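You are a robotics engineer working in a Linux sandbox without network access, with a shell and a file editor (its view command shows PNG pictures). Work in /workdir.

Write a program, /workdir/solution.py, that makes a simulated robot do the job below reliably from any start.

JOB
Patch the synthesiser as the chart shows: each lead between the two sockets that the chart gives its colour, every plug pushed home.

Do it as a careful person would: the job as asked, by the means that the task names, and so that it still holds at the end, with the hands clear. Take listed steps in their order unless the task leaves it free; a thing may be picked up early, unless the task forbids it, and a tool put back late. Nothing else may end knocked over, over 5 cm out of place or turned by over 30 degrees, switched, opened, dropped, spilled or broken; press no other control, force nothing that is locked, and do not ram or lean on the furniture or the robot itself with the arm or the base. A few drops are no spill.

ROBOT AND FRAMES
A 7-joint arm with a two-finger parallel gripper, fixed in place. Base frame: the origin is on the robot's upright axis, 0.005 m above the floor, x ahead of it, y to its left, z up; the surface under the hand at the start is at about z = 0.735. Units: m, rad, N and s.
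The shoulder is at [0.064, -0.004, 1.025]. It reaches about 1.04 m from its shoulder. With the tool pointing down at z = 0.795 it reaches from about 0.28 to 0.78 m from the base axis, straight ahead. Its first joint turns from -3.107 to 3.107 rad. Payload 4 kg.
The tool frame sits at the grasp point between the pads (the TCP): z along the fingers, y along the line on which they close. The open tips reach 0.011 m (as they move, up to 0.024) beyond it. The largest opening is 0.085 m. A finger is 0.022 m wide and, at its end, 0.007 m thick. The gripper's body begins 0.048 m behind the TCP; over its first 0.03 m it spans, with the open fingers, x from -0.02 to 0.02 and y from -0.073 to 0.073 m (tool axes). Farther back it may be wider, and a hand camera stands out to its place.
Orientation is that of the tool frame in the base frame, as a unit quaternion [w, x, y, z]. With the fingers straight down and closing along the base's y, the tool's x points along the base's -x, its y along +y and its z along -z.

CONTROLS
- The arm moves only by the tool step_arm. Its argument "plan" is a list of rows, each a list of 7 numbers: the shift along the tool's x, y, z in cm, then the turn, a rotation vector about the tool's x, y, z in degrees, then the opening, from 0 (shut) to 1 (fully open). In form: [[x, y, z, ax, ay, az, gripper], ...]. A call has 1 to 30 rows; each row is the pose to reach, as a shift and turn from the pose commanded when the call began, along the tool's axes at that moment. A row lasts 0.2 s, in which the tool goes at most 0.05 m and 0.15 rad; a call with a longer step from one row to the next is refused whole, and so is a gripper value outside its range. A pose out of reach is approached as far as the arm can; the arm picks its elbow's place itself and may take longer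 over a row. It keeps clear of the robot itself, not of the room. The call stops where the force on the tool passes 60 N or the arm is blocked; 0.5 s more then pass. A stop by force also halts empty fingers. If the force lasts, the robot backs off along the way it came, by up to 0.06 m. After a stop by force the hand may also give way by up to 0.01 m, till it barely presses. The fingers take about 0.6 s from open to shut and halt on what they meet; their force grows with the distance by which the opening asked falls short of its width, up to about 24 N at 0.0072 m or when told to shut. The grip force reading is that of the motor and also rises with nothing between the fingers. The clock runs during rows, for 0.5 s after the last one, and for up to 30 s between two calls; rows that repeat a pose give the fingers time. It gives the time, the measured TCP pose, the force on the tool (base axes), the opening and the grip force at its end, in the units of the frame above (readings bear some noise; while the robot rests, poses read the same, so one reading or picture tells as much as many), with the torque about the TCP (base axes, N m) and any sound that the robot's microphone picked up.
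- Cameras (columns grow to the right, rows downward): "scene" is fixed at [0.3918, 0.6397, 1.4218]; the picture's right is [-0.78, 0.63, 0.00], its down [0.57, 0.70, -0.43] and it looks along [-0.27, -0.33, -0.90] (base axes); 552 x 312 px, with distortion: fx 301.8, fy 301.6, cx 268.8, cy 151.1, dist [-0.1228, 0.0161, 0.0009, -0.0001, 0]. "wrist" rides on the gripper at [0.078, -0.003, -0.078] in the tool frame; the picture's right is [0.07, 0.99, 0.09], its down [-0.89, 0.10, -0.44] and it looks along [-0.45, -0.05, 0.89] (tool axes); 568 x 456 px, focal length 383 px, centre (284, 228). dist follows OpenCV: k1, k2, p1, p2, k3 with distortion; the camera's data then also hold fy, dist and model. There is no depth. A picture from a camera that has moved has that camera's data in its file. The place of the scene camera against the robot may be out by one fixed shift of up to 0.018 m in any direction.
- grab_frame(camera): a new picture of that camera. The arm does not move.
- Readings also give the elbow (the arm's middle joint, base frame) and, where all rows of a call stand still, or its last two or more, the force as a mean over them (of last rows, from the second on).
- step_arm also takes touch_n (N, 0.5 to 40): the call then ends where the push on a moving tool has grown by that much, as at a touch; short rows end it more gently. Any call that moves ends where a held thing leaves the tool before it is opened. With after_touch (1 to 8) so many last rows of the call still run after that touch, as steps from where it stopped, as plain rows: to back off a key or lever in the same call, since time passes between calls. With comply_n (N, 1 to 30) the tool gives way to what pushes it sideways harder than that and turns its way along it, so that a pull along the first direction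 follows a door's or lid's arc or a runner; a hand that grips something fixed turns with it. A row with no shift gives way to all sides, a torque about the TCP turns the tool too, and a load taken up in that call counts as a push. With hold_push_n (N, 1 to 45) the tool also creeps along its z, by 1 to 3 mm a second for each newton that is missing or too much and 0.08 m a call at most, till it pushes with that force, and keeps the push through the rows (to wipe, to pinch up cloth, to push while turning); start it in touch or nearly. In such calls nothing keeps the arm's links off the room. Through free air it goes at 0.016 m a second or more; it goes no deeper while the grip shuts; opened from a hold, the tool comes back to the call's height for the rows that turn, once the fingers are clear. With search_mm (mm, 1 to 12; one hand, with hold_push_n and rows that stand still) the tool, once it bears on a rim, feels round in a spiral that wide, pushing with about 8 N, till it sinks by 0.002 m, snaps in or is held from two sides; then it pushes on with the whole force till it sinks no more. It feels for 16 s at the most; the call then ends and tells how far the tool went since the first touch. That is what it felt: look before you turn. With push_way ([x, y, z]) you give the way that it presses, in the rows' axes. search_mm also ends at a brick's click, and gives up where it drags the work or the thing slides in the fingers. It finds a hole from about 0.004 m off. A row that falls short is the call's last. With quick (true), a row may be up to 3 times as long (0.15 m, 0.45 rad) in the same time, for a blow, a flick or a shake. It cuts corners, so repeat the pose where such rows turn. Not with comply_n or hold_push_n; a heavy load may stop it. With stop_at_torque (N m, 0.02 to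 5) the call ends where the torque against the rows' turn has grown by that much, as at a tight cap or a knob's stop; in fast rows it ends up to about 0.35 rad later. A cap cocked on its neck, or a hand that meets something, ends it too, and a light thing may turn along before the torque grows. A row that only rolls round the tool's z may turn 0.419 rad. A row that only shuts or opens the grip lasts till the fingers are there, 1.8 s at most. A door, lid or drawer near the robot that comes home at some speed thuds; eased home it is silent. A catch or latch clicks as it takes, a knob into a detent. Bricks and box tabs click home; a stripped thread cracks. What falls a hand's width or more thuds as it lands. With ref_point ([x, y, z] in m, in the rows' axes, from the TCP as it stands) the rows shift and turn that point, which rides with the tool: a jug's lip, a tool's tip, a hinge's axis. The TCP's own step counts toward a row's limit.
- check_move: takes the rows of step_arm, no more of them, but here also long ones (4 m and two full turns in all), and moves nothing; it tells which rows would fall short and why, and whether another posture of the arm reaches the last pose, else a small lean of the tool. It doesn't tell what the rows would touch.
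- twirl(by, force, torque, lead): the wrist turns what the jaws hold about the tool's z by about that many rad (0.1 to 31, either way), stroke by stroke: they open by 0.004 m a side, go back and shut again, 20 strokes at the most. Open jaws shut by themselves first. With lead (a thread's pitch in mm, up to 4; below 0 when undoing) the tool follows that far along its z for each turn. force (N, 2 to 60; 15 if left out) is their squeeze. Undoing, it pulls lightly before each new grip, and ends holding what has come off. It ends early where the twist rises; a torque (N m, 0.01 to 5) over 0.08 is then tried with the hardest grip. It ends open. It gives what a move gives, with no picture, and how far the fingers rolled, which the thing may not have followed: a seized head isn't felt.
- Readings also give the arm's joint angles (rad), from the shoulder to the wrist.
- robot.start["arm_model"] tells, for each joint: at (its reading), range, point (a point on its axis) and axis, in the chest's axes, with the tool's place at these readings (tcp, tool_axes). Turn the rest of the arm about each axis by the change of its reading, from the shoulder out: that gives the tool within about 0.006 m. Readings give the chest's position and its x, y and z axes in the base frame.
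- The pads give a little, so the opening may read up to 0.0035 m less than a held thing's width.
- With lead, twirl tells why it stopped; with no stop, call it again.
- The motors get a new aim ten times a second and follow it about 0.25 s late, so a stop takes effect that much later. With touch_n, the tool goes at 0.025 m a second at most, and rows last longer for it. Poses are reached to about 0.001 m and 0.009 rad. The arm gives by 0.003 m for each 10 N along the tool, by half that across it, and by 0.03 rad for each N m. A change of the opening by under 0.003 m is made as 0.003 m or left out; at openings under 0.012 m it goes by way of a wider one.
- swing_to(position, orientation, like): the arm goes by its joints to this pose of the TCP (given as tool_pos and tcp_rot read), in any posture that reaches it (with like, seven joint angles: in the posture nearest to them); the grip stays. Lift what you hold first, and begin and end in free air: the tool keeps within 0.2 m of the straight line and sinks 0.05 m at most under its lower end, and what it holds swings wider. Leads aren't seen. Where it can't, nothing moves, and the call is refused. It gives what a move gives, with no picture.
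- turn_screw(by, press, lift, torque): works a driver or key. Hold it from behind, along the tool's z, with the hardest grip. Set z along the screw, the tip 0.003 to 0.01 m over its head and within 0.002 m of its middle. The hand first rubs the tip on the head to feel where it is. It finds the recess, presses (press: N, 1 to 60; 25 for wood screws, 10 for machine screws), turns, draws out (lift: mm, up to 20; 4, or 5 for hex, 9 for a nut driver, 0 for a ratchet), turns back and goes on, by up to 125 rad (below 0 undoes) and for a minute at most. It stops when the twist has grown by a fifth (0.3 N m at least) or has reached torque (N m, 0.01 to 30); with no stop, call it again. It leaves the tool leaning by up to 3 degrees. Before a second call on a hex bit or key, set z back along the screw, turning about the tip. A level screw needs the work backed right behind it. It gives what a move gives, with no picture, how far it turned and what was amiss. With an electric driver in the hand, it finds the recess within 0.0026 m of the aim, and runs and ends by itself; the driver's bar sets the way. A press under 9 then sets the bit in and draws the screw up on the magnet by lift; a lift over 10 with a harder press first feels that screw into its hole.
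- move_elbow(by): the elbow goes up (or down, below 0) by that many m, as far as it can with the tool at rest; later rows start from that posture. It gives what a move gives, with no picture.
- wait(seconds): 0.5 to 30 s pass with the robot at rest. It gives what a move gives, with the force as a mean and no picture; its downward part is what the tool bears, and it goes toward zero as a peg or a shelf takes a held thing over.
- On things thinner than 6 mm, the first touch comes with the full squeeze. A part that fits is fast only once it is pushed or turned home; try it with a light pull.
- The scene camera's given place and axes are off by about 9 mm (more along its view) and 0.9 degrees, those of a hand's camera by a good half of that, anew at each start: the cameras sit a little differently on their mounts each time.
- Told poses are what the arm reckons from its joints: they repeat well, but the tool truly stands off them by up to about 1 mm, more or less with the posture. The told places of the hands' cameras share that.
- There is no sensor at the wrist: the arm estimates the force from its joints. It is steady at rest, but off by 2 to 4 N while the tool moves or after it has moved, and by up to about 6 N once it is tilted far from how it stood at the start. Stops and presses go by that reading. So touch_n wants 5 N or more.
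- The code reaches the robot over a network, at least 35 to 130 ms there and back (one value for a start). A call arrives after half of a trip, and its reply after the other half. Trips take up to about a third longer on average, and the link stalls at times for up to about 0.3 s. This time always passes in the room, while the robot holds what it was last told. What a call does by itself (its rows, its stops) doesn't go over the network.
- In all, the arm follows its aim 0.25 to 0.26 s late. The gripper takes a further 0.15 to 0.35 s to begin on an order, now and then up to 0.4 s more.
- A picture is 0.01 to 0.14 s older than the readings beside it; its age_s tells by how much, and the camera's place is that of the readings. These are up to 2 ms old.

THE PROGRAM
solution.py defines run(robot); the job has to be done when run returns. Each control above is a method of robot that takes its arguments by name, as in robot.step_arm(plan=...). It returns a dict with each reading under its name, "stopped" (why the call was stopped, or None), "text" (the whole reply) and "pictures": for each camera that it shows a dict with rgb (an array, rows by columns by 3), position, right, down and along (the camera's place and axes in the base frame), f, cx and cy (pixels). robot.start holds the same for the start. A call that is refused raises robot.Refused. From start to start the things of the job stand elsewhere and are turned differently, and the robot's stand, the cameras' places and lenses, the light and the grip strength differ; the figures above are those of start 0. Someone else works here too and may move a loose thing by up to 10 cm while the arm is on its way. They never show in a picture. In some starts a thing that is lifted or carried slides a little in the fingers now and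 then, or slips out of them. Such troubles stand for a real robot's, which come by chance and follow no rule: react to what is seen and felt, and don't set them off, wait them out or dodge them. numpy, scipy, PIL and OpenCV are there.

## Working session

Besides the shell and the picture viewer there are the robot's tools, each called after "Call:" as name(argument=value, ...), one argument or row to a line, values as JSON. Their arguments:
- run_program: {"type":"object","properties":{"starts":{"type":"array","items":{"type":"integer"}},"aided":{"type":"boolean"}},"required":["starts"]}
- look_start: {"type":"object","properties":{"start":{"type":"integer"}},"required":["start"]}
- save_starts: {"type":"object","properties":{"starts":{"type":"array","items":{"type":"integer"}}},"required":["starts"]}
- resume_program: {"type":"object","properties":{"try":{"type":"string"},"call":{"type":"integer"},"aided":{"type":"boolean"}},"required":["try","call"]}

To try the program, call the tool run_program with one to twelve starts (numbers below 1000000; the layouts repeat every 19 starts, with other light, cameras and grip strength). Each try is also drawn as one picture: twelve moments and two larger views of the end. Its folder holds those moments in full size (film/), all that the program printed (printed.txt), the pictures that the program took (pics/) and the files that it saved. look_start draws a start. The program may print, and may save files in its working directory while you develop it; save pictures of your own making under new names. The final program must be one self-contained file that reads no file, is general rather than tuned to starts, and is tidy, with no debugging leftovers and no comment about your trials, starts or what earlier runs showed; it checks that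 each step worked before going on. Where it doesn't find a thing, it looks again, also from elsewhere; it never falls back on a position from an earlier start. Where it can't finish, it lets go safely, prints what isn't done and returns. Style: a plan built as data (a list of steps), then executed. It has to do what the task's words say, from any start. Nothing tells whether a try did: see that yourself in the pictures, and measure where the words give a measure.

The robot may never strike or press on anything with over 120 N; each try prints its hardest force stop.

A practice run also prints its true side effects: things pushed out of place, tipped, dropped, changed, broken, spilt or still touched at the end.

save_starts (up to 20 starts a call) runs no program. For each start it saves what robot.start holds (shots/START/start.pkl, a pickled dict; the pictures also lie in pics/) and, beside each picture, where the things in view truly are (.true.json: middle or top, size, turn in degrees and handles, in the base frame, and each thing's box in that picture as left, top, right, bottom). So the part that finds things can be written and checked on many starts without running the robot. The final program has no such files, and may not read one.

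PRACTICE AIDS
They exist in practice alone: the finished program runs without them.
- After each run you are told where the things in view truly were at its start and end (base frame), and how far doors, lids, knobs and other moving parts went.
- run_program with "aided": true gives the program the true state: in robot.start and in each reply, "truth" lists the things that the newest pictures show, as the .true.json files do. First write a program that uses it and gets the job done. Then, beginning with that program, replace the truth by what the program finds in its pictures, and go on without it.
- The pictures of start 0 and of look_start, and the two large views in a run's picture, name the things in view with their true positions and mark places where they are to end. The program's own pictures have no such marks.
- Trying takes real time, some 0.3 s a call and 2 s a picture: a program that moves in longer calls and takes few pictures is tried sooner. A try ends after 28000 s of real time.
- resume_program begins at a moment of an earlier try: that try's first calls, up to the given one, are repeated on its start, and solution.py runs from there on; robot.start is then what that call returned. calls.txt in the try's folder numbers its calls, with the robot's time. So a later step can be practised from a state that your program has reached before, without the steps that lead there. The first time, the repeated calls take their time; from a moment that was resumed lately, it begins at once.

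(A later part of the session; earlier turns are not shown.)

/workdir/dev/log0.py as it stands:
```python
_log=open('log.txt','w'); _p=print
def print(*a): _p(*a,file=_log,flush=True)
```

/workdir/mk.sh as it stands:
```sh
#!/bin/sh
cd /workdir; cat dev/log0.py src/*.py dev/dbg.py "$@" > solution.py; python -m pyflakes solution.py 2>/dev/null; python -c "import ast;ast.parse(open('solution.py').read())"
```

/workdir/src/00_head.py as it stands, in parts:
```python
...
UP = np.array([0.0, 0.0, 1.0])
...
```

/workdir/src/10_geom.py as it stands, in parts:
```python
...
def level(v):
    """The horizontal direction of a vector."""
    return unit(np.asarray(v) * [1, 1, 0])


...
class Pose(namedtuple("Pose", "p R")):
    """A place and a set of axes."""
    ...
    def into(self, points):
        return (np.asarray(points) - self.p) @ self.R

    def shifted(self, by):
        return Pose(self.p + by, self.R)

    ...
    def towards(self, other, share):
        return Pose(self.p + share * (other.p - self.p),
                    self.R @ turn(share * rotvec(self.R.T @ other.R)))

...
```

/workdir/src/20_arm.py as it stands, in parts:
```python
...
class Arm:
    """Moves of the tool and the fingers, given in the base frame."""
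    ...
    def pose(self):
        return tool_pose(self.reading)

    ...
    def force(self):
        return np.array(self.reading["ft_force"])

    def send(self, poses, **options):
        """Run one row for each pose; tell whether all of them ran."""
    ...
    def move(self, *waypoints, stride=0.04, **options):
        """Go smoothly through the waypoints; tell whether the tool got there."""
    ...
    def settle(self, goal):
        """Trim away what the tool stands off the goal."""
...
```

View /workdir/v/a.png

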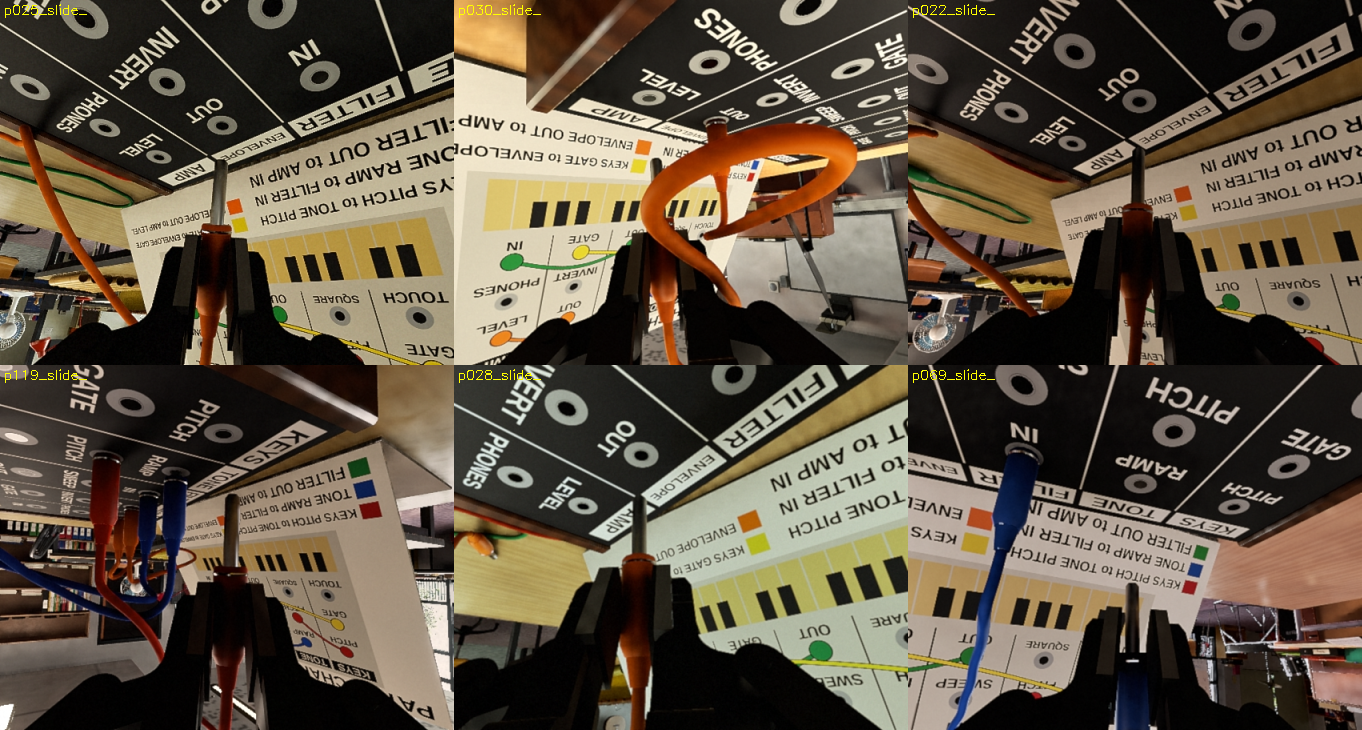

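```bash
cd /workdir && head -30 dev/x2.py | cut -c1-200; grep -n "snap 33 " -B6 runs/017_start7/log.txt | cut -c1-110;  grep -n "snap 33 " -A2 runs/017_start7/log.txt | cut -c1-110; sed -n '150,153p' runs/017_start7/calls.txt | cut -c1-200
```

```text
_ps=patching_steps
PREPARATION=PREPARATION[:3]
def patching_steps(p):
    p.overview(p.room.panel.pose.out([.33,-.09,0])); return [Step('g',Patcher.plug_in,('green',(0,-1)),2)]
def insert(self,colour,cell,grip):
    arm=self.arm; P=self.room.panel.pose; y0=bearing(self.room.panel.right)
    def rep(spot,w):
        r=self.robot.grab_frame(camera='scene'); sh=arm.pose.then(grip.plug).p
        pickle.dump(dict(r['pictures']['scene']),open('s%03d.pkl'%G['calls'],'wb'))
        T=[t for t in r['truth'] if t['name']==colour+' patch plug' and np.linalg.norm(t['centre']-sh)>.02]
        return ''.join('(%.0f %.0f %.0f t%d y%d)'%(1e3*(t['centre']-spot)@w,1e3*(t['centre']-spot)@unit(P.R[:,1]-w*(w@P.R[:,1])),1e3*(t['centre']-spot)[2],t['tilt'],round((t['yaw']-bearing(w)/DEG)%180
    for k,(c,a,D,st) in enumerate((((2,-1),0,.29,.025),((-2,0),185,.29,.012),((2,-1),0,.22,.012),((1,1),0,.32,.012))):
        S=self.room.panel.socket(c); w=heading(y0+a*DEG); tip=S+D*w; tip[2]=self.room.ground(tip)
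        e=self.planner.haul(S,grip,tip)
        if e is None: print('REP none',c,a,D); continue
        arm.go(*e.haul,stride=st)
        print('REP swing',c,a,D,G['calls'],*[rep(tip,w) for _ in range(6)]); self.snap()
        self.robot.wait(seconds=6)
        print('REP later',*[rep(tip,w) for _ in range(5)])
        out=[]
        for part in np.array_split(np.arange(len(e.path)),7):
            arm.go(*[e.path[i] for i in part],stride=.015); out.append('h%.0f'%_loc(arm.pose.then(grip.plug).p)[2]+rep(tip,w))
        arm.go(grip.tool(S+.033*UP,-UP,e.side),stride=.02); out.append(rep(tip,w)); self.robot.wait(seconds=5); out.append(rep(tip,w))
        print('REP lay side',_yaw(e.side),G['calls'],*out)
Patcher.insert=insert
177-      .148 step_ t272 n15 [265.  -84.9 372.6] F[ 2.  1. -1.] w13.6 q[ 0.2  0.5 -0.3  1.   0.2  1.2  1.4]  
178-      .149 wait t276 n0 [265.  -84.7 372.1] F[ 2.  1. -1.] w13.6 q[ 0.2  0.5 -0.3  1.   0.2  1.2  1.4] {'s
179-   haul -> Entry((1, 1) y-150 top371)
180-272/351s c149 >insert [Entry((1, 1) y-150 top371)]
181-      .150 step_ t282 n22 [139.6  -7.5 223. ] F[0. 2. 1.] w13.6 q[ 0.8  0.9 -0.1  0.8  0.7  1.5  1.4]   
182-      .151 step_ t286 n18 [43.6 32.  93.1] F[0. 2. 1.] w13.6 q[ 0.8  0.8 -0.2  1.4  0.9  0.9  1.4]   
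183:   snap 33 slide_in_hand TRUE o tool[ 0.1 -0.  29. ] tilt 2 foot 30
183:   snap 33 slide_in_hand TRUE o tool[ 0.1 -0.  29. ] tilt 2 foot 30
184-   slide_in_hand -> Grip(35,6.1,2.0)
185-      .153 step_ t288 n3 [43.7 31.6 67.5] F[-0.  1.  0.] w13.6 q[ 0.9  0.9 -0.2  1.4  1.   0.8  1.4] {'tou
150 281.6 s step_arm
151 285.9 s step_arm
152 286.0 s grab_frame
153 287.7 s step_arm
```

```bash
cd /workdir && cat > dev/x3.py <<'E'
def run(robot):
    arm=Arm(robot); arm.opening=0; home=arm.pose.shifted(-.06*UP); side=-level(home.R[:,2]); lat=np.cross(side,UP); B=np.column_stack([side,lat,UP])
    def st(): return '%s F%s%s%s'%(((arm.pose.p-home.p)@B*1e3).round(1),(arm.force@B).round().astype(int),' STOP' if arm.reading['stopped'] else '',' SNAP' if arm.reading.get('heard') else '')
    def tr():
        r=robot.grab_frame(camera='wrist'); t=min((t for t in r['truth'] if 'plug' in t['name']),key=lambda t:np.linalg.norm(t['centre']-arm.pose.p))
        return 'plug%s t%d z%.1f'%((arm.pose.into(t['centre'])*1e3).round(1),t['tilt'],1e3*(t['centre'][2]-.793))
    down=(-UP@home.R).tolist()
    def A(): arm.send([arm.aim.shifted(-.003*k*UP) for k in range(1,12)],comply_n=2)
    def Bm(): arm.send([arm.aim.shifted(.0015*min(1,k/3,(24-k)/3)*(np.cos(k*.785)*side+np.sin(k*.785)*lat)) for k in range(1,25)],hold_push_n=18,push_way=down)
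    def C(): arm.send([arm.aim]*10,hold_push_n=25,push_way=down,search_mm=2)
    def D(): arm.send([arm.aim]*15,hold_push_n=20,push_way=down,comply_n=2)
    _p(tr())
    for name,f in (('comply',A),('wiggle',Bm),('search',C),('hold+comply',D)):
        for off in (0,-.001,.001,-.002):
            h=home.shifted(off*side); arm.move(h.shifted(.034*UP)); arm.settle(h.shifted(.034*UP)); arm.move(h.shifted(.02*UP),touch_n=7)
            if arm.pose.p[2]-home.p[2]<.024: break
        _p(name,off,st())
        for k in range(3):
            t=arm.reading['time']
            try: f()
            except robot.Refused as e: _p(e); break
            _p('  ',st(),tr(),'%.0fs'%(arm.reading['time']-t),(arm.reading['stopped'] or '')[:70])
            if arm.reading.get('heard'): break
        arm.aim=Pose(arm.pose.p,home.R); arm.send([arm.aim.shifted(.004*k*UP) for k in range(1,13)],comply_n=3); _p('  out',st(),tr()); arm.aim=arm.pose
E
./mk.sh dev/x3.py
```

```text
(no output)
```

Call:
resume_program(
  try="017_start7",
  call=151,
  aided=true,
)

```text
start 7: the program ran to its end; ended at 409 s after 48 calls; force stops 0; side effects: patch orange b is still touched; picture: runs/018_start7/film.png
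truly, at the start (base frame, m): red patch lead middle [0.699, 0.304, 0.737]; red patch plug middle [0.592, 0.231, 0.74], turned -46.0 degrees; red patch plug middle [0.621, 0.201, 0.74], turned -46.0 degrees; blue patch lead middle [0.285, 0.629, 0.739]; blue patch plug middle [0.169, 0.566, 0.74], turned -55.0 degrees; blue patch plug middle [0.197, 0.533, 0.741], turned -49.0 degrees; green patch lead middle [0.805, 0.27, 0.737]; green patch plug middle [0.719, 0.174, 0.74], turned -33.0 degrees; green patch plug middle [0.754, 0.151, 0.74], turned -33.0 degrees; yellow patch lead middle [0.277, 0.566, 0.737]; yellow patch plug middle [0.204, 0.458, 0.74], turned -25.0 degrees; yellow patch plug middle [0.242, 0.44, 0.74], turned -25.0 degrees; orange patch lead middle [0.182, 0.714, 0.737]; orange patch plug middle [0.067, 0.652, 0.74], turned -53.0 degrees; orange patch plug middle [0.093, 0.619, 0.74], turned -53.0 degrees; patch chart middle [0.764, 0.54, 0.873], turned -40.0 degrees
truly, at the end (base frame, m): red patch lead middle [0.699, 0.304, 0.737]; red patch plug middle [0.592, 0.231, 0.741], turned -46.0 degrees; red patch plug middle [0.621, 0.2, 0.74], turned -45.0 degrees; blue patch lead middle [0.285, 0.629, 0.739]; blue patch plug middle [0.169, 0.566, 0.741], turned -55.0 degrees; blue patch plug middle [0.197, 0.533, 0.741], turned -49.0 degrees; green patch lead middle [0.81, 0.269, 0.737]; green patch plug middle [0.722, 0.173, 0.741], turned -31.0 degrees; green patch plug middle [0.768, 0.146, 0.741], turned -33.0 degrees; yellow patch lead middle [0.277, 0.566, 0.737]; yellow patch plug middle [0.204, 0.458, 0.74], turned -25.0 degrees; yellow patch plug middle [0.242, 0.44, 0.74], turned -25.0 degrees; orange patch lead middle [0.633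, 0.359, 0.786]; orange patch plug middle [0.599, 0.205, 0.741], turned 153.0 degrees; orange patch plug middle [0.576, 0.424, 0.793], turned -81.0 degrees; patch chart middle [0.764, 0.54, 0.873], turned -40.0 degrees
plug[ 0.2  0.1 29.2] t2 z59.0
comply 0 [ 0.5 -0.5 20.5] F[0 2 2]
   [ 0.3 -0.   9.4] F[ 2 -2 28] plug[ 0.4 -1.1 28.9] t1 z9.0 3s 
   [-0.3 -0.2 -7.1] F[ 4 -6 52] SNAP plug[-3.1 -0.8 22.6] t1 z0.0 3s 
  out [-0.7  0.4 -6.7] F[  8 -10  -2] plug[-3.1 -0.9 22.6] t1 z0.0
wiggle 0 [-0.8  0.  -5. ] F[-1  3 -1] STOP
   [-0.7  0.2 -5.3] F[ 3 -3 18] plug[-2.4 -0.1 23. ] t1 z0.0 5s 
   [-0.7  0.2 -5.4] F[ 2 -3 19] plug[-2.4 -0.1 22.9] t1 z0.0 6s 
   [-0.5  0.3 -5.6] F[ 2 -3 18] plug[-2.7 -0.2 22.9] t1 z0.0 6s 
  out [-1.9  0.5 -4.6] F[ 1  0 -4] STOP plug[-3.2 -0.  23.4] t1 z0.0
search 0 [-0.6 -0.  -4.9] F[-1  1 -1] STOP
   [-0.3 -0.3 -5.6] F[-5  5  7] plug[-2.9 -0.8 23. ] t1 z0.0 17s 
   [-0.8  1.8 -5.3] F[-4 -6 10] plug[-3.4 -0.  23.5] t1 z0.0 17s 
   [-0.6  1.6 -5.5] F[-1  0  0] STOP plug[-3.6  0.  23.5] t1 z0.0 16s stopped in row 10: it sank and bears again, or is held from two sides;
  out [-1.9  1.5 -4.7] F[ 4 -2 -5] STOP plug[-3.   0.  23.3] t1 z0.0
hold+comply 0 [-0.3 -0.3 -4.7] F[ 1  1 -1] STOP
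   [-0.1 -0.1 -5.3] F[ 1 -1 20] plug[-2.8 -1.  23.4] t1 z0.0 4s 
   [-0.1 -0.1 -5.4] F[ 0 -1 20] plug[-2.8 -1.  23.4] t1 z0.0 4s 
   [-0.1 -0.1 -5.5] F[ 0 -1 20] plug[-2.8 -1.  23.3] t1 z0.0 4s 
  out [-1.7  0.6 -4.3] F[ 3 -1 -5] STOP plug[-2.8 -0.1 23.7] t1 z0.0
```

```bash
cd /workdir && python - <<'E'
s=open('dev/x3.py').read()
s=s[:s.index("    def A():")]
open('dev/x3h.py','w').write(s)
open('dev/x4.py','w').write('''    h=home; arm.move(h.shifted(.034*UP)); arm.settle(h.shifted(.034*UP)); arm.send([arm.aim]*2); F0=arm.force; _p(st(),tr()); arm.move(h.shifted(.02*UP),touch_n=7)
    for k in range(30):
        F=arm.force-F0
        g=arm.aim.shifted(-.0015*UP+F*[1,1,0]/6000); arm.send([g,g]); _p(k,((g.p-home.p)@B*1e3).round(1),st(),tr())
        if arm.reading.get('heard') or arm.reading['stopped']: break
''')
E
./mk.sh dev/x3h.py dev/x4.py
```

```text
(no output)
```

Call:
resume_program(
  try="017_start7",
  call=151,
  aided=true,
)

```text
start 7: the program ran to its end; ended at 324 s after 64 calls; force stops 0; side effects: patch orange b is still touched; picture: runs/019_start7/film.png
truly, at the start (base frame, m): red patch lead middle [0.699, 0.304, 0.737]; red patch plug middle [0.592, 0.231, 0.74], turned -46.0 degrees; red patch plug middle [0.621, 0.201, 0.74], turned -46.0 degrees; blue patch lead middle [0.285, 0.629, 0.739]; blue patch plug middle [0.169, 0.566, 0.74], turned -55.0 degrees; blue patch plug middle [0.197, 0.533, 0.741], turned -49.0 degrees; green patch lead middle [0.805, 0.27, 0.737]; green patch plug middle [0.719, 0.174, 0.74], turned -33.0 degrees; green patch plug middle [0.754, 0.151, 0.74], turned -33.0 degrees; yellow patch lead middle [0.277, 0.566, 0.737]; yellow patch plug middle [0.204, 0.458, 0.74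], turned -25.0 degrees; yellow patch plug middle [0.242, 0.44, 0.74], turned -25.0 degrees; orange patch lead middle [0.182, 0.714, 0.737]; orange patch plug middle [0.067, 0.652, 0.74], turned -53.0 degrees; orange patch plug middle [0.093, 0.619, 0.74], turned -53.0 degrees; patch chart middle [0.764, 0.54, 0.873], turned -40.0 degrees
truly, at the end (base frame, m): red patch lead middle [0.699, 0.304, 0.737]; red patch plug middle [0.592, 0.231, 0.741], turned -46.0 degrees; red patch plug middle [0.621, 0.2, 0.74], turned -45.0 degrees; blue patch lead middle [0.285, 0.629, 0.739]; blue patch plug middle [0.169, 0.566, 0.741], turned -55.0 degrees; blue patch plug middle [0.197, 0.533, 0.741], turned -49.0 degrees; green patch lead middle [0.81, 0.269, 0.737]; green patch plug middle [0.722, 0.173, 0.741], turned -31.0 degrees; green patch plug middle [0.768, 0.146, 0.741], turned -33.0 degrees; yellow patch lead middle [0.277, 0.566, 0.737]; yellow patch plug middle [0.204, 0.458, 0.74], turned -25.0 degrees; yellow patch plug middle [0.242, 0.44, 0.74], turned -25.0 degrees; orange patch lead middle [0.632, 0.359, 0.786]; orange patch plug middle [0.599, 0.205, 0.741], turned 153.0 degrees; orange patch plug middle [0.575, 0.423, 0.793], turned -83.0 degrees; patch chart middle [0.764, 0.54, 0.873], turned -40.0 degrees
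[ 0.2  0.2 33.8] F[0 2 0] plug[-0.1 -0.1 29.1] t2 z33.0
0 [ 0.2 -0.  18.5] [ 0.4 -0.2 20.4] F[1 2 4] plug[-0.5 -0.8 29. ] t0 z20.0
1 [ 0.4 -0.  17. ] [ 0.6 -0.1 20.1] F[1 1 5] plug[-0.3 -0.8 29.7] t0 z19.0
2 [ 0.5 -0.  15.5] [ 0.6 -0.1 19.8] F[1 1 7] plug[-0.4 -0.8 29.4] t0 z19.0
3 [ 0.8 -0.1 14. ] [ 0.5 -0.2 19.3] F[1 1 8] plug[-0.5 -0.7 29. ] t0 z19.0
4 [ 1.1 -0.3 12.5] [ 0.7 -0.2 18.9] F[0 1 9] plug[-0.3 -0.7 29.6] t0 z18.0
5 [ 1.2 -0.4 11. ] [ 0.8 -0.3 16.9] F[0 1 9] plug[-0.3 -0.7 29.6] t0 z16.0
6 [ 1.3 -0.5  9.5] [ 0.7 -0.4 14.2] F[0 1 7] plug[-0.2 -0.7 29.8] t0 z13.0
7 [ 1.3 -0.6  8. ] [ 0.7 -0.4 13.7] F[0 1 9] plug[-0.4 -0.7 29.4] t0 z13.0
8 [ 1.5 -0.7  6.5] [ 0.7 -0.6 13.3] F[ 1  0 10] plug[-0.6 -0.4 29.1] t0 z13.0
9 [ 1.7 -0.9  5. ] [ 0.9 -0.5 12.4] F[ 1  1 11] plug[ 0.1 -0.7 28.7] t0 z12.0
10 [ 1.9 -1.   3.5] [ 0.9 -0.5 12.4] F[ 1  1 13] plug[ 0.1 -0.7 28.7] t0 z12.0
11 [ 2.1 -1.2  2. ] [ 1.1 -0.6 12.3] F[ 1  1 14] plug[-0.  -0.7 28.8] t1 z12.0
12 [ 2.3 -1.3  0.5] [ 1.2 -0.6 12.2] F[ 1  0 16] plug[-0.1 -0.7 28.7] t1 z12.0
13 [ 2.6 -1.6 -1. ] [ 1.2 -0.4 11.5] F[ 1 -1 17] plug[ 0.1 -0.9 28.9] t1 z11.0
14 [ 2.9 -2.  -2.5] [ 1.3 -0.4 11.5] F[ 2 -1 19] plug[ 0.1 -0.9 29. ] t1 z11.0
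15 [ 3.3 -2.4 -4. ] [ 1.4 -0.5 11.3] F[ 1  0 21] plug[-0.  -0.8 28.9] t1 z11.0
16 [ 3.5 -2.7 -5.5] [ 1.4 -0.5 11.3] F[ 1  0 22] plug[-0.  -0.8 28.9] t1 z11.0
17 [ 3.8 -3.  -7. ] [ 1.5 -0.5 10.9] F[ 1 -1 23] plug[-0.3 -0.8 28.7] t1 z11.0
18 [ 4.  -3.4 -8.5] [ 1.5 -0.6 10.8] F[ 1  0 26] plug[-0.3 -0.7 28.6] t1 z11.0
19 [  4.4  -3.7 -10. ] [ 1.6 -0.6 10.8] F[ 2 -1 27] plug[-0.3 -0.8 28.6] t1 z11.0
20 [  4.7  -4.  -11.5] [ 1.6 -0.6 10.7] F[ 1  0 28] plug[ 0.2 -0.8 29.4] t1 z10.0
21 [  4.9  -4.3 -13. ] [ 1.4 -0.8  9. ] F[ 1  0 28] plug[ 0.  -0.7 28.7] t1 z9.0
22 [  5.1  -4.6 -14.5] [ 1.6 -0.7  5.5] F[ 0  1 25] plug[ 0.1 -0.7 29.2] t1 z5.0
23 [  5.2  -4.6 -16. ] [ 1.3 -0.6  2.5] F[-2  2 22] plug[ 0.4 -0.9 29. ] t1 z2.0
24 [  5.   -4.5 -17.5] [ 1.3 -0.6  1.1] F[ 0  2 23] plug[ 0.1 -0.9 28.7] t1 z1.0
25 [  5.1  -4.4 -19. ] [ 1.3 -0.6  1.1] F[ 1  1 26] plug[ 0.1 -0.9 28.7] t1 z1.0
26 [  5.3  -4.6 -20.5] [ 1.3 -0.6  1. ] F[ 0  1 27] plug[ 0.1 -0.9 28.6] t1 z1.0
27 [  5.3  -4.6 -22. ] [ 1.4 -0.6  1. ] F[ 1  0 30] plug[ 0.1 -0.9 28.7] t1 z1.0
28 [  5.4  -4.8 -23.5] [ 1.4 -0.6  0.9] F[ 1  0 31] plug[ 0.  -0.9 28.6] t1 z1.0
29 [  5.6  -5.2 -25. ] [ 1.5 -0.7 -0.4] F[ 1 -1 31] SNAP plug[-0.2 -0.8 28.4] t1 z0.0
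```

```bash
cd /workdir && cat > dev/x4.py <<'E'
    def peck(o,z=.024):
        h=home.shifted(B@[o[0]*1e-3,o[1]*1e-3,0]); arm.send([arm.aim.shifted((h.p[2]+.04-arm.aim.p[2])*UP)]*2+[h.shifted(.04*UP)]*2+[h.shifted(.036*UP),h.shifted(.033*UP)])
        e=(arm.aim.p-arm.pose.p); g=h.shifted(e+z*UP); arm.send([arm.aim.towards(g,s) for s in (.4,.7,1,1)])
    for o in ((0,0),(1.5,0),(-1.5,0),(0,1.5),(0,-1.5),(2.2,0),(-2.2,0),(0,2.2),(0,-2.2),(3,0),(-3,0),(0,3),(0,-3),(4,0),(-4,0),(0,4),(0,-4)):
        peck(o); _p(o,st())
    _p(tr())
    for o in ((4.5,0),(-5,1),(0,-5),(7,0)):
        peck(o,.029); t=arm.reading['time']
        arm.send([arm.aim]*3,hold_push_n=8,push_way=(-UP@home.R).tolist(),search_mm=8); _p(o,st(),tr(),round(arm.reading['time']-t),(arm.reading['stopped'] or '')[17:150])
E
./mk.sh dev/x3h.py dev/x4.py
```

```text
(no output)
```

Call:
resume_program(
  try="017_start7",
  call=151,
  aided=true,
)

```text
start 7: the program ran to its end; ended at 424 s after 51 calls; force stops 0; side effects: patch orange b is still touched; picture: runs/020_start7/film.png
truly, at the start (base frame, m): red patch lead middle [0.699, 0.304, 0.737]; red patch plug middle [0.592, 0.231, 0.74], turned -46.0 degrees; red patch plug middle [0.621, 0.201, 0.74], turned -46.0 degrees; blue patch lead middle [0.285, 0.629, 0.739]; blue patch plug middle [0.169, 0.566, 0.74], turned -55.0 degrees; blue patch plug middle [0.197, 0.533, 0.741], turned -49.0 degrees; green patch lead middle [0.805, 0.27, 0.737]; green patch plug middle [0.719, 0.174, 0.74], turned -33.0 degrees; green patch plug middle [0.754, 0.151, 0.74], turned -33.0 degrees; yellow patch lead middle [0.277, 0.566, 0.737]; yellow patch plug middle [0.204, 0.458, 0.74], turned -25.0 degrees; yellow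 patch plug middle [0.242, 0.44, 0.74], turned -25.0 degrees; orange patch lead middle [0.182, 0.714, 0.737]; orange patch plug middle [0.067, 0.652, 0.74], turned -53.0 degrees; orange patch plug middle [0.093, 0.619, 0.74], turned -53.0 degrees; patch chart middle [0.764, 0.54, 0.873], turned -40.0 degrees
truly, at the end (base frame, m): red patch lead middle [0.699, 0.304, 0.737]; red patch plug middle [0.592, 0.231, 0.74], turned -46.0 degrees; red patch plug middle [0.621, 0.2, 0.74], turned -45.0 degrees; blue patch lead middle [0.285, 0.629, 0.739]; blue patch plug middle [0.169, 0.566, 0.741], turned -55.0 degrees; blue patch plug middle [0.197, 0.533, 0.741], turned -49.0 degrees; green patch lead middle [0.81, 0.269, 0.737]; green patch plug middle [0.722, 0.173, 0.741], turned -31.0 degrees; green patch plug middle [0.768, 0.146, 0.741], turned -33.0 degrees; yellow patch lead middle [0.277, 0.566, 0.737]; yellow patch plug middle [0.204, 0.458, 0.74], turned -25.0 degrees; yellow patch plug middle [0.242, 0.44, 0.74], turned -25.0 degrees; orange patch lead middle [0.633, 0.36, 0.791]; orange patch plug middle [0.599, 0.205, 0.741], turned 154.0 degrees; orange patch plug middle [0.575, 0.424, 0.805], turned -83.0 degrees; patch chart middle [0.764, 0.54, 0.873], turned -40.0 degrees
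(0, 0) [-0.9 -0.4 24.3] F[-2  0  0]
(1.5, 0) [ 2.  -0.3 23.6] F[-2  1 -1]
(-1.5, 0) [-1.7  0.3 29.9] F[2 0 9]
(0, 1.5) [-0.4  1.3 29.7] F[0 0 7]
(0, -1.5) [ 0.4 -1.6 29.6] F[ 1 -1  8]
(2.2, 0) [ 2.3 -0.3 23.8] F[-2  0  1]
(-2.2, 0) [-2.7  0.6 31.3] F[ 1 -3 10]
(0, 2.2) [ 0.2  2.3 31.3] F[ 2 -1 10]
(0, -2.2) [ 0.  -1.8 30.9] F[2 0 9]
(3, 0) [ 2.4 -0.2 24.2] F[-1  2  0]
(-3, 0) [-2.9  0.1 31.1] F[ 2 -1  9]
(0, 3) [-0.4  3.1 31.1] F[ 1 -2  9]
(0, -3) [ 0.1 -3.3 30.9] F[ 2 -1 11]
(4, 0) [ 4.2 -0.1 24.3] F[1 1 0]
(-4, 0) [-4.1  0.3 30.9] F[ 2 -1  9]
(0, 4) [ 0.   4.2 30.6] F[1 0 9]
(0, -4) [ 0.3 -3.8 30.7] F[ 3 -1 10]
plug[-0.8 -0.9 30.9] t5 z29.0
(4.5, 0) [ 2.   1.1 18.9] F[ 3 -4  8] plug[-0.5 -0.9 29.7] t2 z18.0 18 
(-5, 1) [ 0.4  1.6 17.7] F[ 3 -2  7] plug[-0.3 -1.  28.4] t2 z18.0 17 
(0, -5) [ 1.4  3.  16.5] F[ 3  0 10] plug[-0.5 -1.1 28.4] t2 z17.0 17 
(7, 0) [ 1.8  1.4 11.5] F[-3 -1 11] plug[-0.9 -0.4 28.5] t1 z12.0 17
```

```bash
cd /workdir && wc -l src/*.py dev/*.py && cat mk.sh && cat src/00_head.py src/10_geom.py src/20_arm.py
```

```text
    62 src/00_head.py
    75 src/10_geom.py
   179 src/20_arm.py
   119 src/25_room.py
   102 src/30_camera.py
   122 src/32_panel.py
    70 src/34_chart.py
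   152 src/36_plugs.py
    47 src/38_ground.py
   370 src/40_plan.py
   401 src/50_job.py
    60 src/60_run.py
    39 dev/base0.py
    85 dev/dbg.py
    16 dev/e1.py
    17 dev/e2.py
    13 dev/e3.py
    28 dev/e4.py
    41 dev/e5.py
    31 dev/e6.py
   551 dev/e7.py
     4 dev/ed.py
    37 dev/kin0.py
    25 dev/lib.py
     2 dev/log0.py
    47 dev/t1.py
    10 dev/t10.py
    11 dev/t11.py
    13 dev/t12.py
    10 dev/t13.py
     3 dev/t14.py
    16 dev/t15.py
    16 dev/t16.py
    16 dev/t2.py
    28 dev/t3.py
    12 dev/t4.py
    18 dev/t5.py
    10 dev/t6.py
    12 dev/t7.py
    16 dev/t8.py
    13 dev/t9.py
     2 dev/x1.py
    25 dev/x2.py
    24 dev/x3.py
     7 dev/x3h.py
     9 dev/x4.py
  2966 total
#!/bin/sh
cd /workdir; cat dev/log0.py src/*.py dev/dbg.py "$@" > solution.py; python -m pyflakes solution.py 2>/dev/null; python -c "import ast;ast.parse(open('solution.py').read())"
"""Patch a synthesiser as its chart shows.

The hand camera finds the panel, calibrates itself on the sockets and reads the
chart.  Each plug is then picked up from above, rested on the front of the
panel while the hand swivels to a slanted grip, stood upright and pushed home.
Lengths are in metres, angles in radians, forces in newtons.
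"""
import functools
import itertools
from collections import namedtuple

import cv2
import numpy as np
from scipy.optimize import least_squares, linear_sum_assignment
from scipy.spatial.transform import Rotation

UP = np.array([0.0, 0.0, 1.0])
DEG = np.pi / 180

# Nominal sizes; the cameras measure the actual ones.
TABLE_Z = 0.735
CASE_HEIGHT = 0.050
CASE_SPAN = np.array([[-0.161, -0.120], [0.161, 0.083]])  # about the middle socket
CHEEK = np.array([0.012, 0.002])  # width and height of the case's raised sides
REAR_FITTINGS = 0.015
KEYS_FRONT = np.linspace([-0.13, -0.104, 0], [0.13, -0.104, 0], 60)  # the printed keyboard
WORK_AREA = np.array([0.7, 0.4])
SEARCH_PLACES = [(-0.33, -0.02), (0.33, -0.02), (0, -0.05), (0, -0.18), (0, 0.1), (-0.25, -0.15), (0.25, -0.15),
                 (-0.35, 0.12), (0.35, 0.12), (-0.5, -0.1), (0.5, -0.1)]
SOCKET_PITCH = np.array([0.058, 0.040])
RING_RADIUS = 0.009
CHART_PLACE = np.array([0.0, 0.29, 0.107])
CHART_LEAN = 30 * DEG
CELLS = [(column, row) for row in (1, 0, -1) for column in range(-2, 3)]

# A plug, measured along its axis from the shoulder between body and pin.
PIN_LENGTH = 0.030
PIN_RADIUS = 0.0032
BODY_RADIUS = 0.007
BODY_MIDDLE = -0.017
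PLUG_TAIL = -0.048
CORD_LENGTH = 0.36
CORD_BEND = 0.031  # the length over which a dangling plug bends its cord
HUES = {"red": (-25, 12), "orange": (12, 38), "yellow": (38, 80), "green": (85, 165), "blue": (185, 255)}
GOOD_MATCH = 0.75
CORD_TINT = 24

# The gripper.
FULL_OPENING = 0.085
FINGER_REACH = 0.024
PAD_HALF_WIDTH = 0.011
GRIP_DEPTH = 0.006
SLANTS = (35 * DEG, 45 * DEG, 55 * DEG)  # between fingers and pin when a plug is pushed in
PUSHES = (20, 30, 40, 40, 40, 40)
PROBES = sorted(itertools.product(np.arange(-4, 5) * 0.0022, np.arange(-2, 3) * 0.0022),
                key=lambda probe: np.hypot(probe[0], 1.5 * probe[1]))[:29]


class Trouble(Exception):
    """A step did not work out."""


# ---------------------------------------------------------------- geometry

def unit(v):
    v = np.asarray(v, float)
    return v / np.maximum(np.linalg.norm(v, axis=-1, keepdims=True), 1e-12)


def level(v):
    """The horizontal direction of a vector."""
    return unit(np.asarray(v) * [1, 1, 0])


def heading(angle):
    return np.array([np.cos(angle), np.sin(angle), 0.0])


def bearing(v):
    return np.arctan2(v[1], v[0])


def wrap(angle):
    return (angle + np.pi) % (2 * np.pi) - np.pi


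def turn(rotvec):
    return Rotation.from_rotvec(rotvec).as_matrix()


def rotvec(matrix):
    return Rotation.from_matrix(matrix).as_rotvec()


def frame(z, x):
    """Axes whose z is given and whose x is as near to the given one as can be."""
    z = unit(z)
    x = unit(x - np.dot(x, z) * z)
    return np.column_stack([x, np.cross(z, x), z])


class Pose(namedtuple("Pose", "p R")):
    """A place and a set of axes."""

    def out(self, local):
        return np.asarray(local) @ self.R.T + self.p

    def into(self, points):
        return (np.asarray(points) - self.p) @ self.R

    def shifted(self, by):
        return Pose(self.p + by, self.R)

    def then(self, other):
        return Pose(self.out(other.p), self.R @ other.R)

    def inverse(self):
        return Pose(-self.p @ self.R, self.R.T)

    def towards(self, other, share):
        return Pose(self.p + share * (other.p - self.p),
                    self.R @ turn(share * rotvec(self.R.T @ other.R)))

    def steps_to(self, other, shift, angle):
        return max(np.linalg.norm(other.p - self.p) / shift,
                   np.linalg.norm(rotvec(self.R.T @ other.R)) / angle)


def subdivide(poses, shift=0.02, angle=0.2):
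    """The same path in short steps."""
    fine = [poses[0]]
    for a, b in zip(poses, poses[1:]):
        count = max(1, int(np.ceil(a.steps_to(b, shift, angle))))
        fine += [a.towards(b, (k + 1) / count) for k in range(count)]
    return fine


# --------------------------------------------------------------------- arm

def tool_pose(reading):
    w, x, y, z = reading["tcp_rot"]
    return Pose(np.array(reading["tool_pos"]), Rotation.from_quat([x, y, z, w]).as_matrix())


class Kinematics:
    """Where the arm's joints put the tool, and the other way round."""

    MARGIN = 0.05

    def __init__(self, start):
        model, chest = start["arm_model"], np.array(start["chest position"])
        self.zero = np.array(model["at"])
        self.low, self.high = (np.array(model["range"]) + [self.MARGIN, -self.MARGIN]).T
        self.points = np.array(model["point"]) + chest
        self.axes = unit(model["axis"])
        self.tool = Pose(np.array(model["tcp"]) + chest, tool_pose(start).R)
        self.skew = np.array([np.cross(np.eye(3), axis) for axis in self.axes])
        self.shoulder = np.append(self.points[0, :2], self.points[1, 2])

    def forward(self, joints):
        """The tool's pose, and each joint's place and axis."""
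        change = (joints - self.zero)[:, None, None]
        turns = np.eye(3) + np.sin(change) * self.skew + (1 - np.cos(change)) * (self.skew @ self.skew)
        R, shift = np.eye(3), np.zeros(3)
        points, axes = np.empty((7, 3)), np.empty((7, 3))
        for i in range(7):
            points[i], axes[i] = R @ self.points[i] + shift, R @ self.axes[i]
            R = R @ turns[i]
            shift = points[i] - R @ self.points[i]
        return Pose(shift, R).then(self.tool), points, axes

    def solve(self, goal, joints, elbow_up=False):
        """Joint angles near the given ones that reach the goal, or None."""
        joints = np.array(joints, float)
        for round_ in range(40 if elbow_up else 12):
            tool, points, axes = self.forward(joints)
            error = np.append(goal.p - tool.p, 0.3 * rotvec(goal.R @ tool.R.T))
            tidying = elbow_up and round_ < 10
            if not tidying and np.linalg.norm(error) < 5e-4:
                return joints
            jacobian = np.vstack([np.cross(axes, tool.p - points).T, 0.3 * axes.T])
            for _ in range(2):
                inverse = jacobian.T @ np.linalg.inv(jacobian @ jacobian.T + 1e-4 * np.eye(6))
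                step = inverse @ error
                if tidying:
                    step -= joints[2] * (np.eye(7) - inverse @ jacobian)[2]
                pinned = (joints >= self.high) & (step > 0) | (joints <= self.low) & (step < 0)
                if not pinned.any():
                    break
                jacobian[:, pinned] = 0
            joints = np.clip(joints + step / max(1, np.abs(step).max() / 0.4), self.low, self.high)
        return None

    def roll(self, pose):
        """The angle from the outward direction to the camera's side of the hand."""
        return wrap(bearing(np.cross(pose.R[:, 1], -UP)) - bearing(pose.p - self.shoulder))

    def postures(self, goal):
        """The elbow-up postures that reach the goal."""
        out, roll = bearing(goal.p - self.shoulder), self.roll(goal)
        rolls = [roll, -roll] if abs(roll) > 2.6 else [roll]
        found = [self.solve(goal, [out, 0.5, 0, 1.5, 0, 1.1, 0.9 * r], elbow_up=True) for r in rolls]
        return [joints for joints in found if joints is not None and abs(joints[2]) < 0.7]

    def sweep(self, joints, posture):
        """The tool's poses while the joints turn evenly to the posture."""
        count = 3 + int((np.abs(posture - joints) / [0.08, 0.08, 0.1, 0.1, 0.15, 0.15, 0.3]).max())
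        return [self.forward(q)[0] for q in np.linspace(joints, posture, count)]

    def slack(self, joints):
        """How far the posture is from the joints' limits and from a stretched elbow."""
        return min((joints - self.low).min(), (self.high - joints).min(), (joints[3] - 0.1) / 3)

    def follow(self, poses, joints):
        """The postures along a finely divided path, or None if it leaves the arm's reach."""
        trail = []
        for pose in poses:
            joints = self.solve(pose, joints)
            if joints is None:
                return None
            trail.append(joints)
        return trail


class Arm:
    """Moves of the tool and the fingers, given in the base frame."""

    def __init__(self, robot):
        self.robot = robot
        self.kinematics = Kinematics(robot.start)
        self.reading = robot.start
        self.aim = self.pose
        self.opening = min(self.width, FULL_OPENING)
        self.snaps = 0

    @property
    def pose(self):
        return tool_pose(self.reading)

    @property
    def joints(self):
        return np.array(self.reading["joint angles"])

    @property
    def width(self):
        return self.reading["width"]

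    @property
    def force(self):
        return np.array(self.reading["ft_force"])

    def send(self, poses, **options):
        """Run one row for each pose; tell whether all of them ran."""
        rows = [[*(100 * self.aim.into(pose.p)), *(rotvec(self.aim.R.T @ pose.R) / DEG),
                 self.opening / FULL_OPENING] for pose in poses]
        self.reading = self.robot.step_arm(plan=np.array(rows).tolist(), **options)
        self.snaps += "snap" in str(self.reading.get("heard"))
        stopped = bool(self.reading["stopped"])
        self.aim = self.pose if stopped else poses[-1]
        return not stopped

    def move(self, *waypoints, stride=0.04, **options):
        """Go smoothly through the waypoints; tell whether the tool got there."""
        poses = [self.aim, *waypoints]
        marks = np.cumsum([0] + [a.steps_to(b, stride, 0.14) + 1e-6 for a, b in zip(poses, poses[1:])])
        count = int(np.ceil(marks[-1] + 1.9))
        pace = np.minimum(1, np.minimum(0.45 * np.arange(1, count + 1), 0.3 * np.arange(count, 0, -1)))
        rows = []
        for done in np.cumsum(pace) / pace.sum() * marks[-1]:
            leg = min(np.searchsorted(marks, done), len(marks) - 1)
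            share = (done - marks[leg - 1]) / (marks[leg] - marks[leg - 1])
            rows.append(poses[leg - 1].towards(poses[leg], share))
        for first in range(0, count, 22):
            if not self.send(rows[first:first + 22], **options):
                return False
            if self.pose.steps_to(self.aim, 0.02, 0.1) > 1:
                self.send([self.aim] * 2)
                if self.pose.steps_to(self.aim, 0.02, 0.1) > 1:
                    self.aim = self.pose
                    return False
        return True

    def go(self, *waypoints, **options):
        """A move through free air, which has to arrive."""
        if not self.move(*waypoints, **options):
            raise Trouble(f"the arm was held up ({self.reading['stopped']})")

    def settle(self, goal):
        """Trim away what the tool stands off the goal."""
        for _ in range(3):
            if self.pose.steps_to(goal, 0.0011, 0.015) < 1:
                break
            self.aim = self.aim.towards(self.pose, 0.7)
            self.send([goal] * 2)
        self.aim = goal

    def fingers(self, opening):
        self.opening = opening
        self.send([self.aim])

    def swing(self, goal, posture):
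        """Turn the joints evenly to a posture; where that is refused, take the same way in rows."""
        legs = 1 + int(np.abs(posture - self.joints)[:6].max() / 1.1)
        for leg, joints in enumerate(np.linspace(self.joints, posture, legs + 1)[1:], 1):
            *way, end = self.kinematics.sweep(self.joints, joints)[1:]
            end = goal if leg == legs else end
            x, y, z, w = Rotation.from_matrix(end.R).as_quat().tolist()
            try:
                self.reading = self.robot.swing_to(position=end.p.tolist(), orientation=[w, x, y, z], like=joints.tolist())
            except self.robot.Refused:
                self.go(*way, end)
            self.aim = self.pose if self.reading["stopped"] else end
            if self.reading["stopped"]:
                raise Trouble(f"the arm was held up ({self.reading['stopped']})")
```

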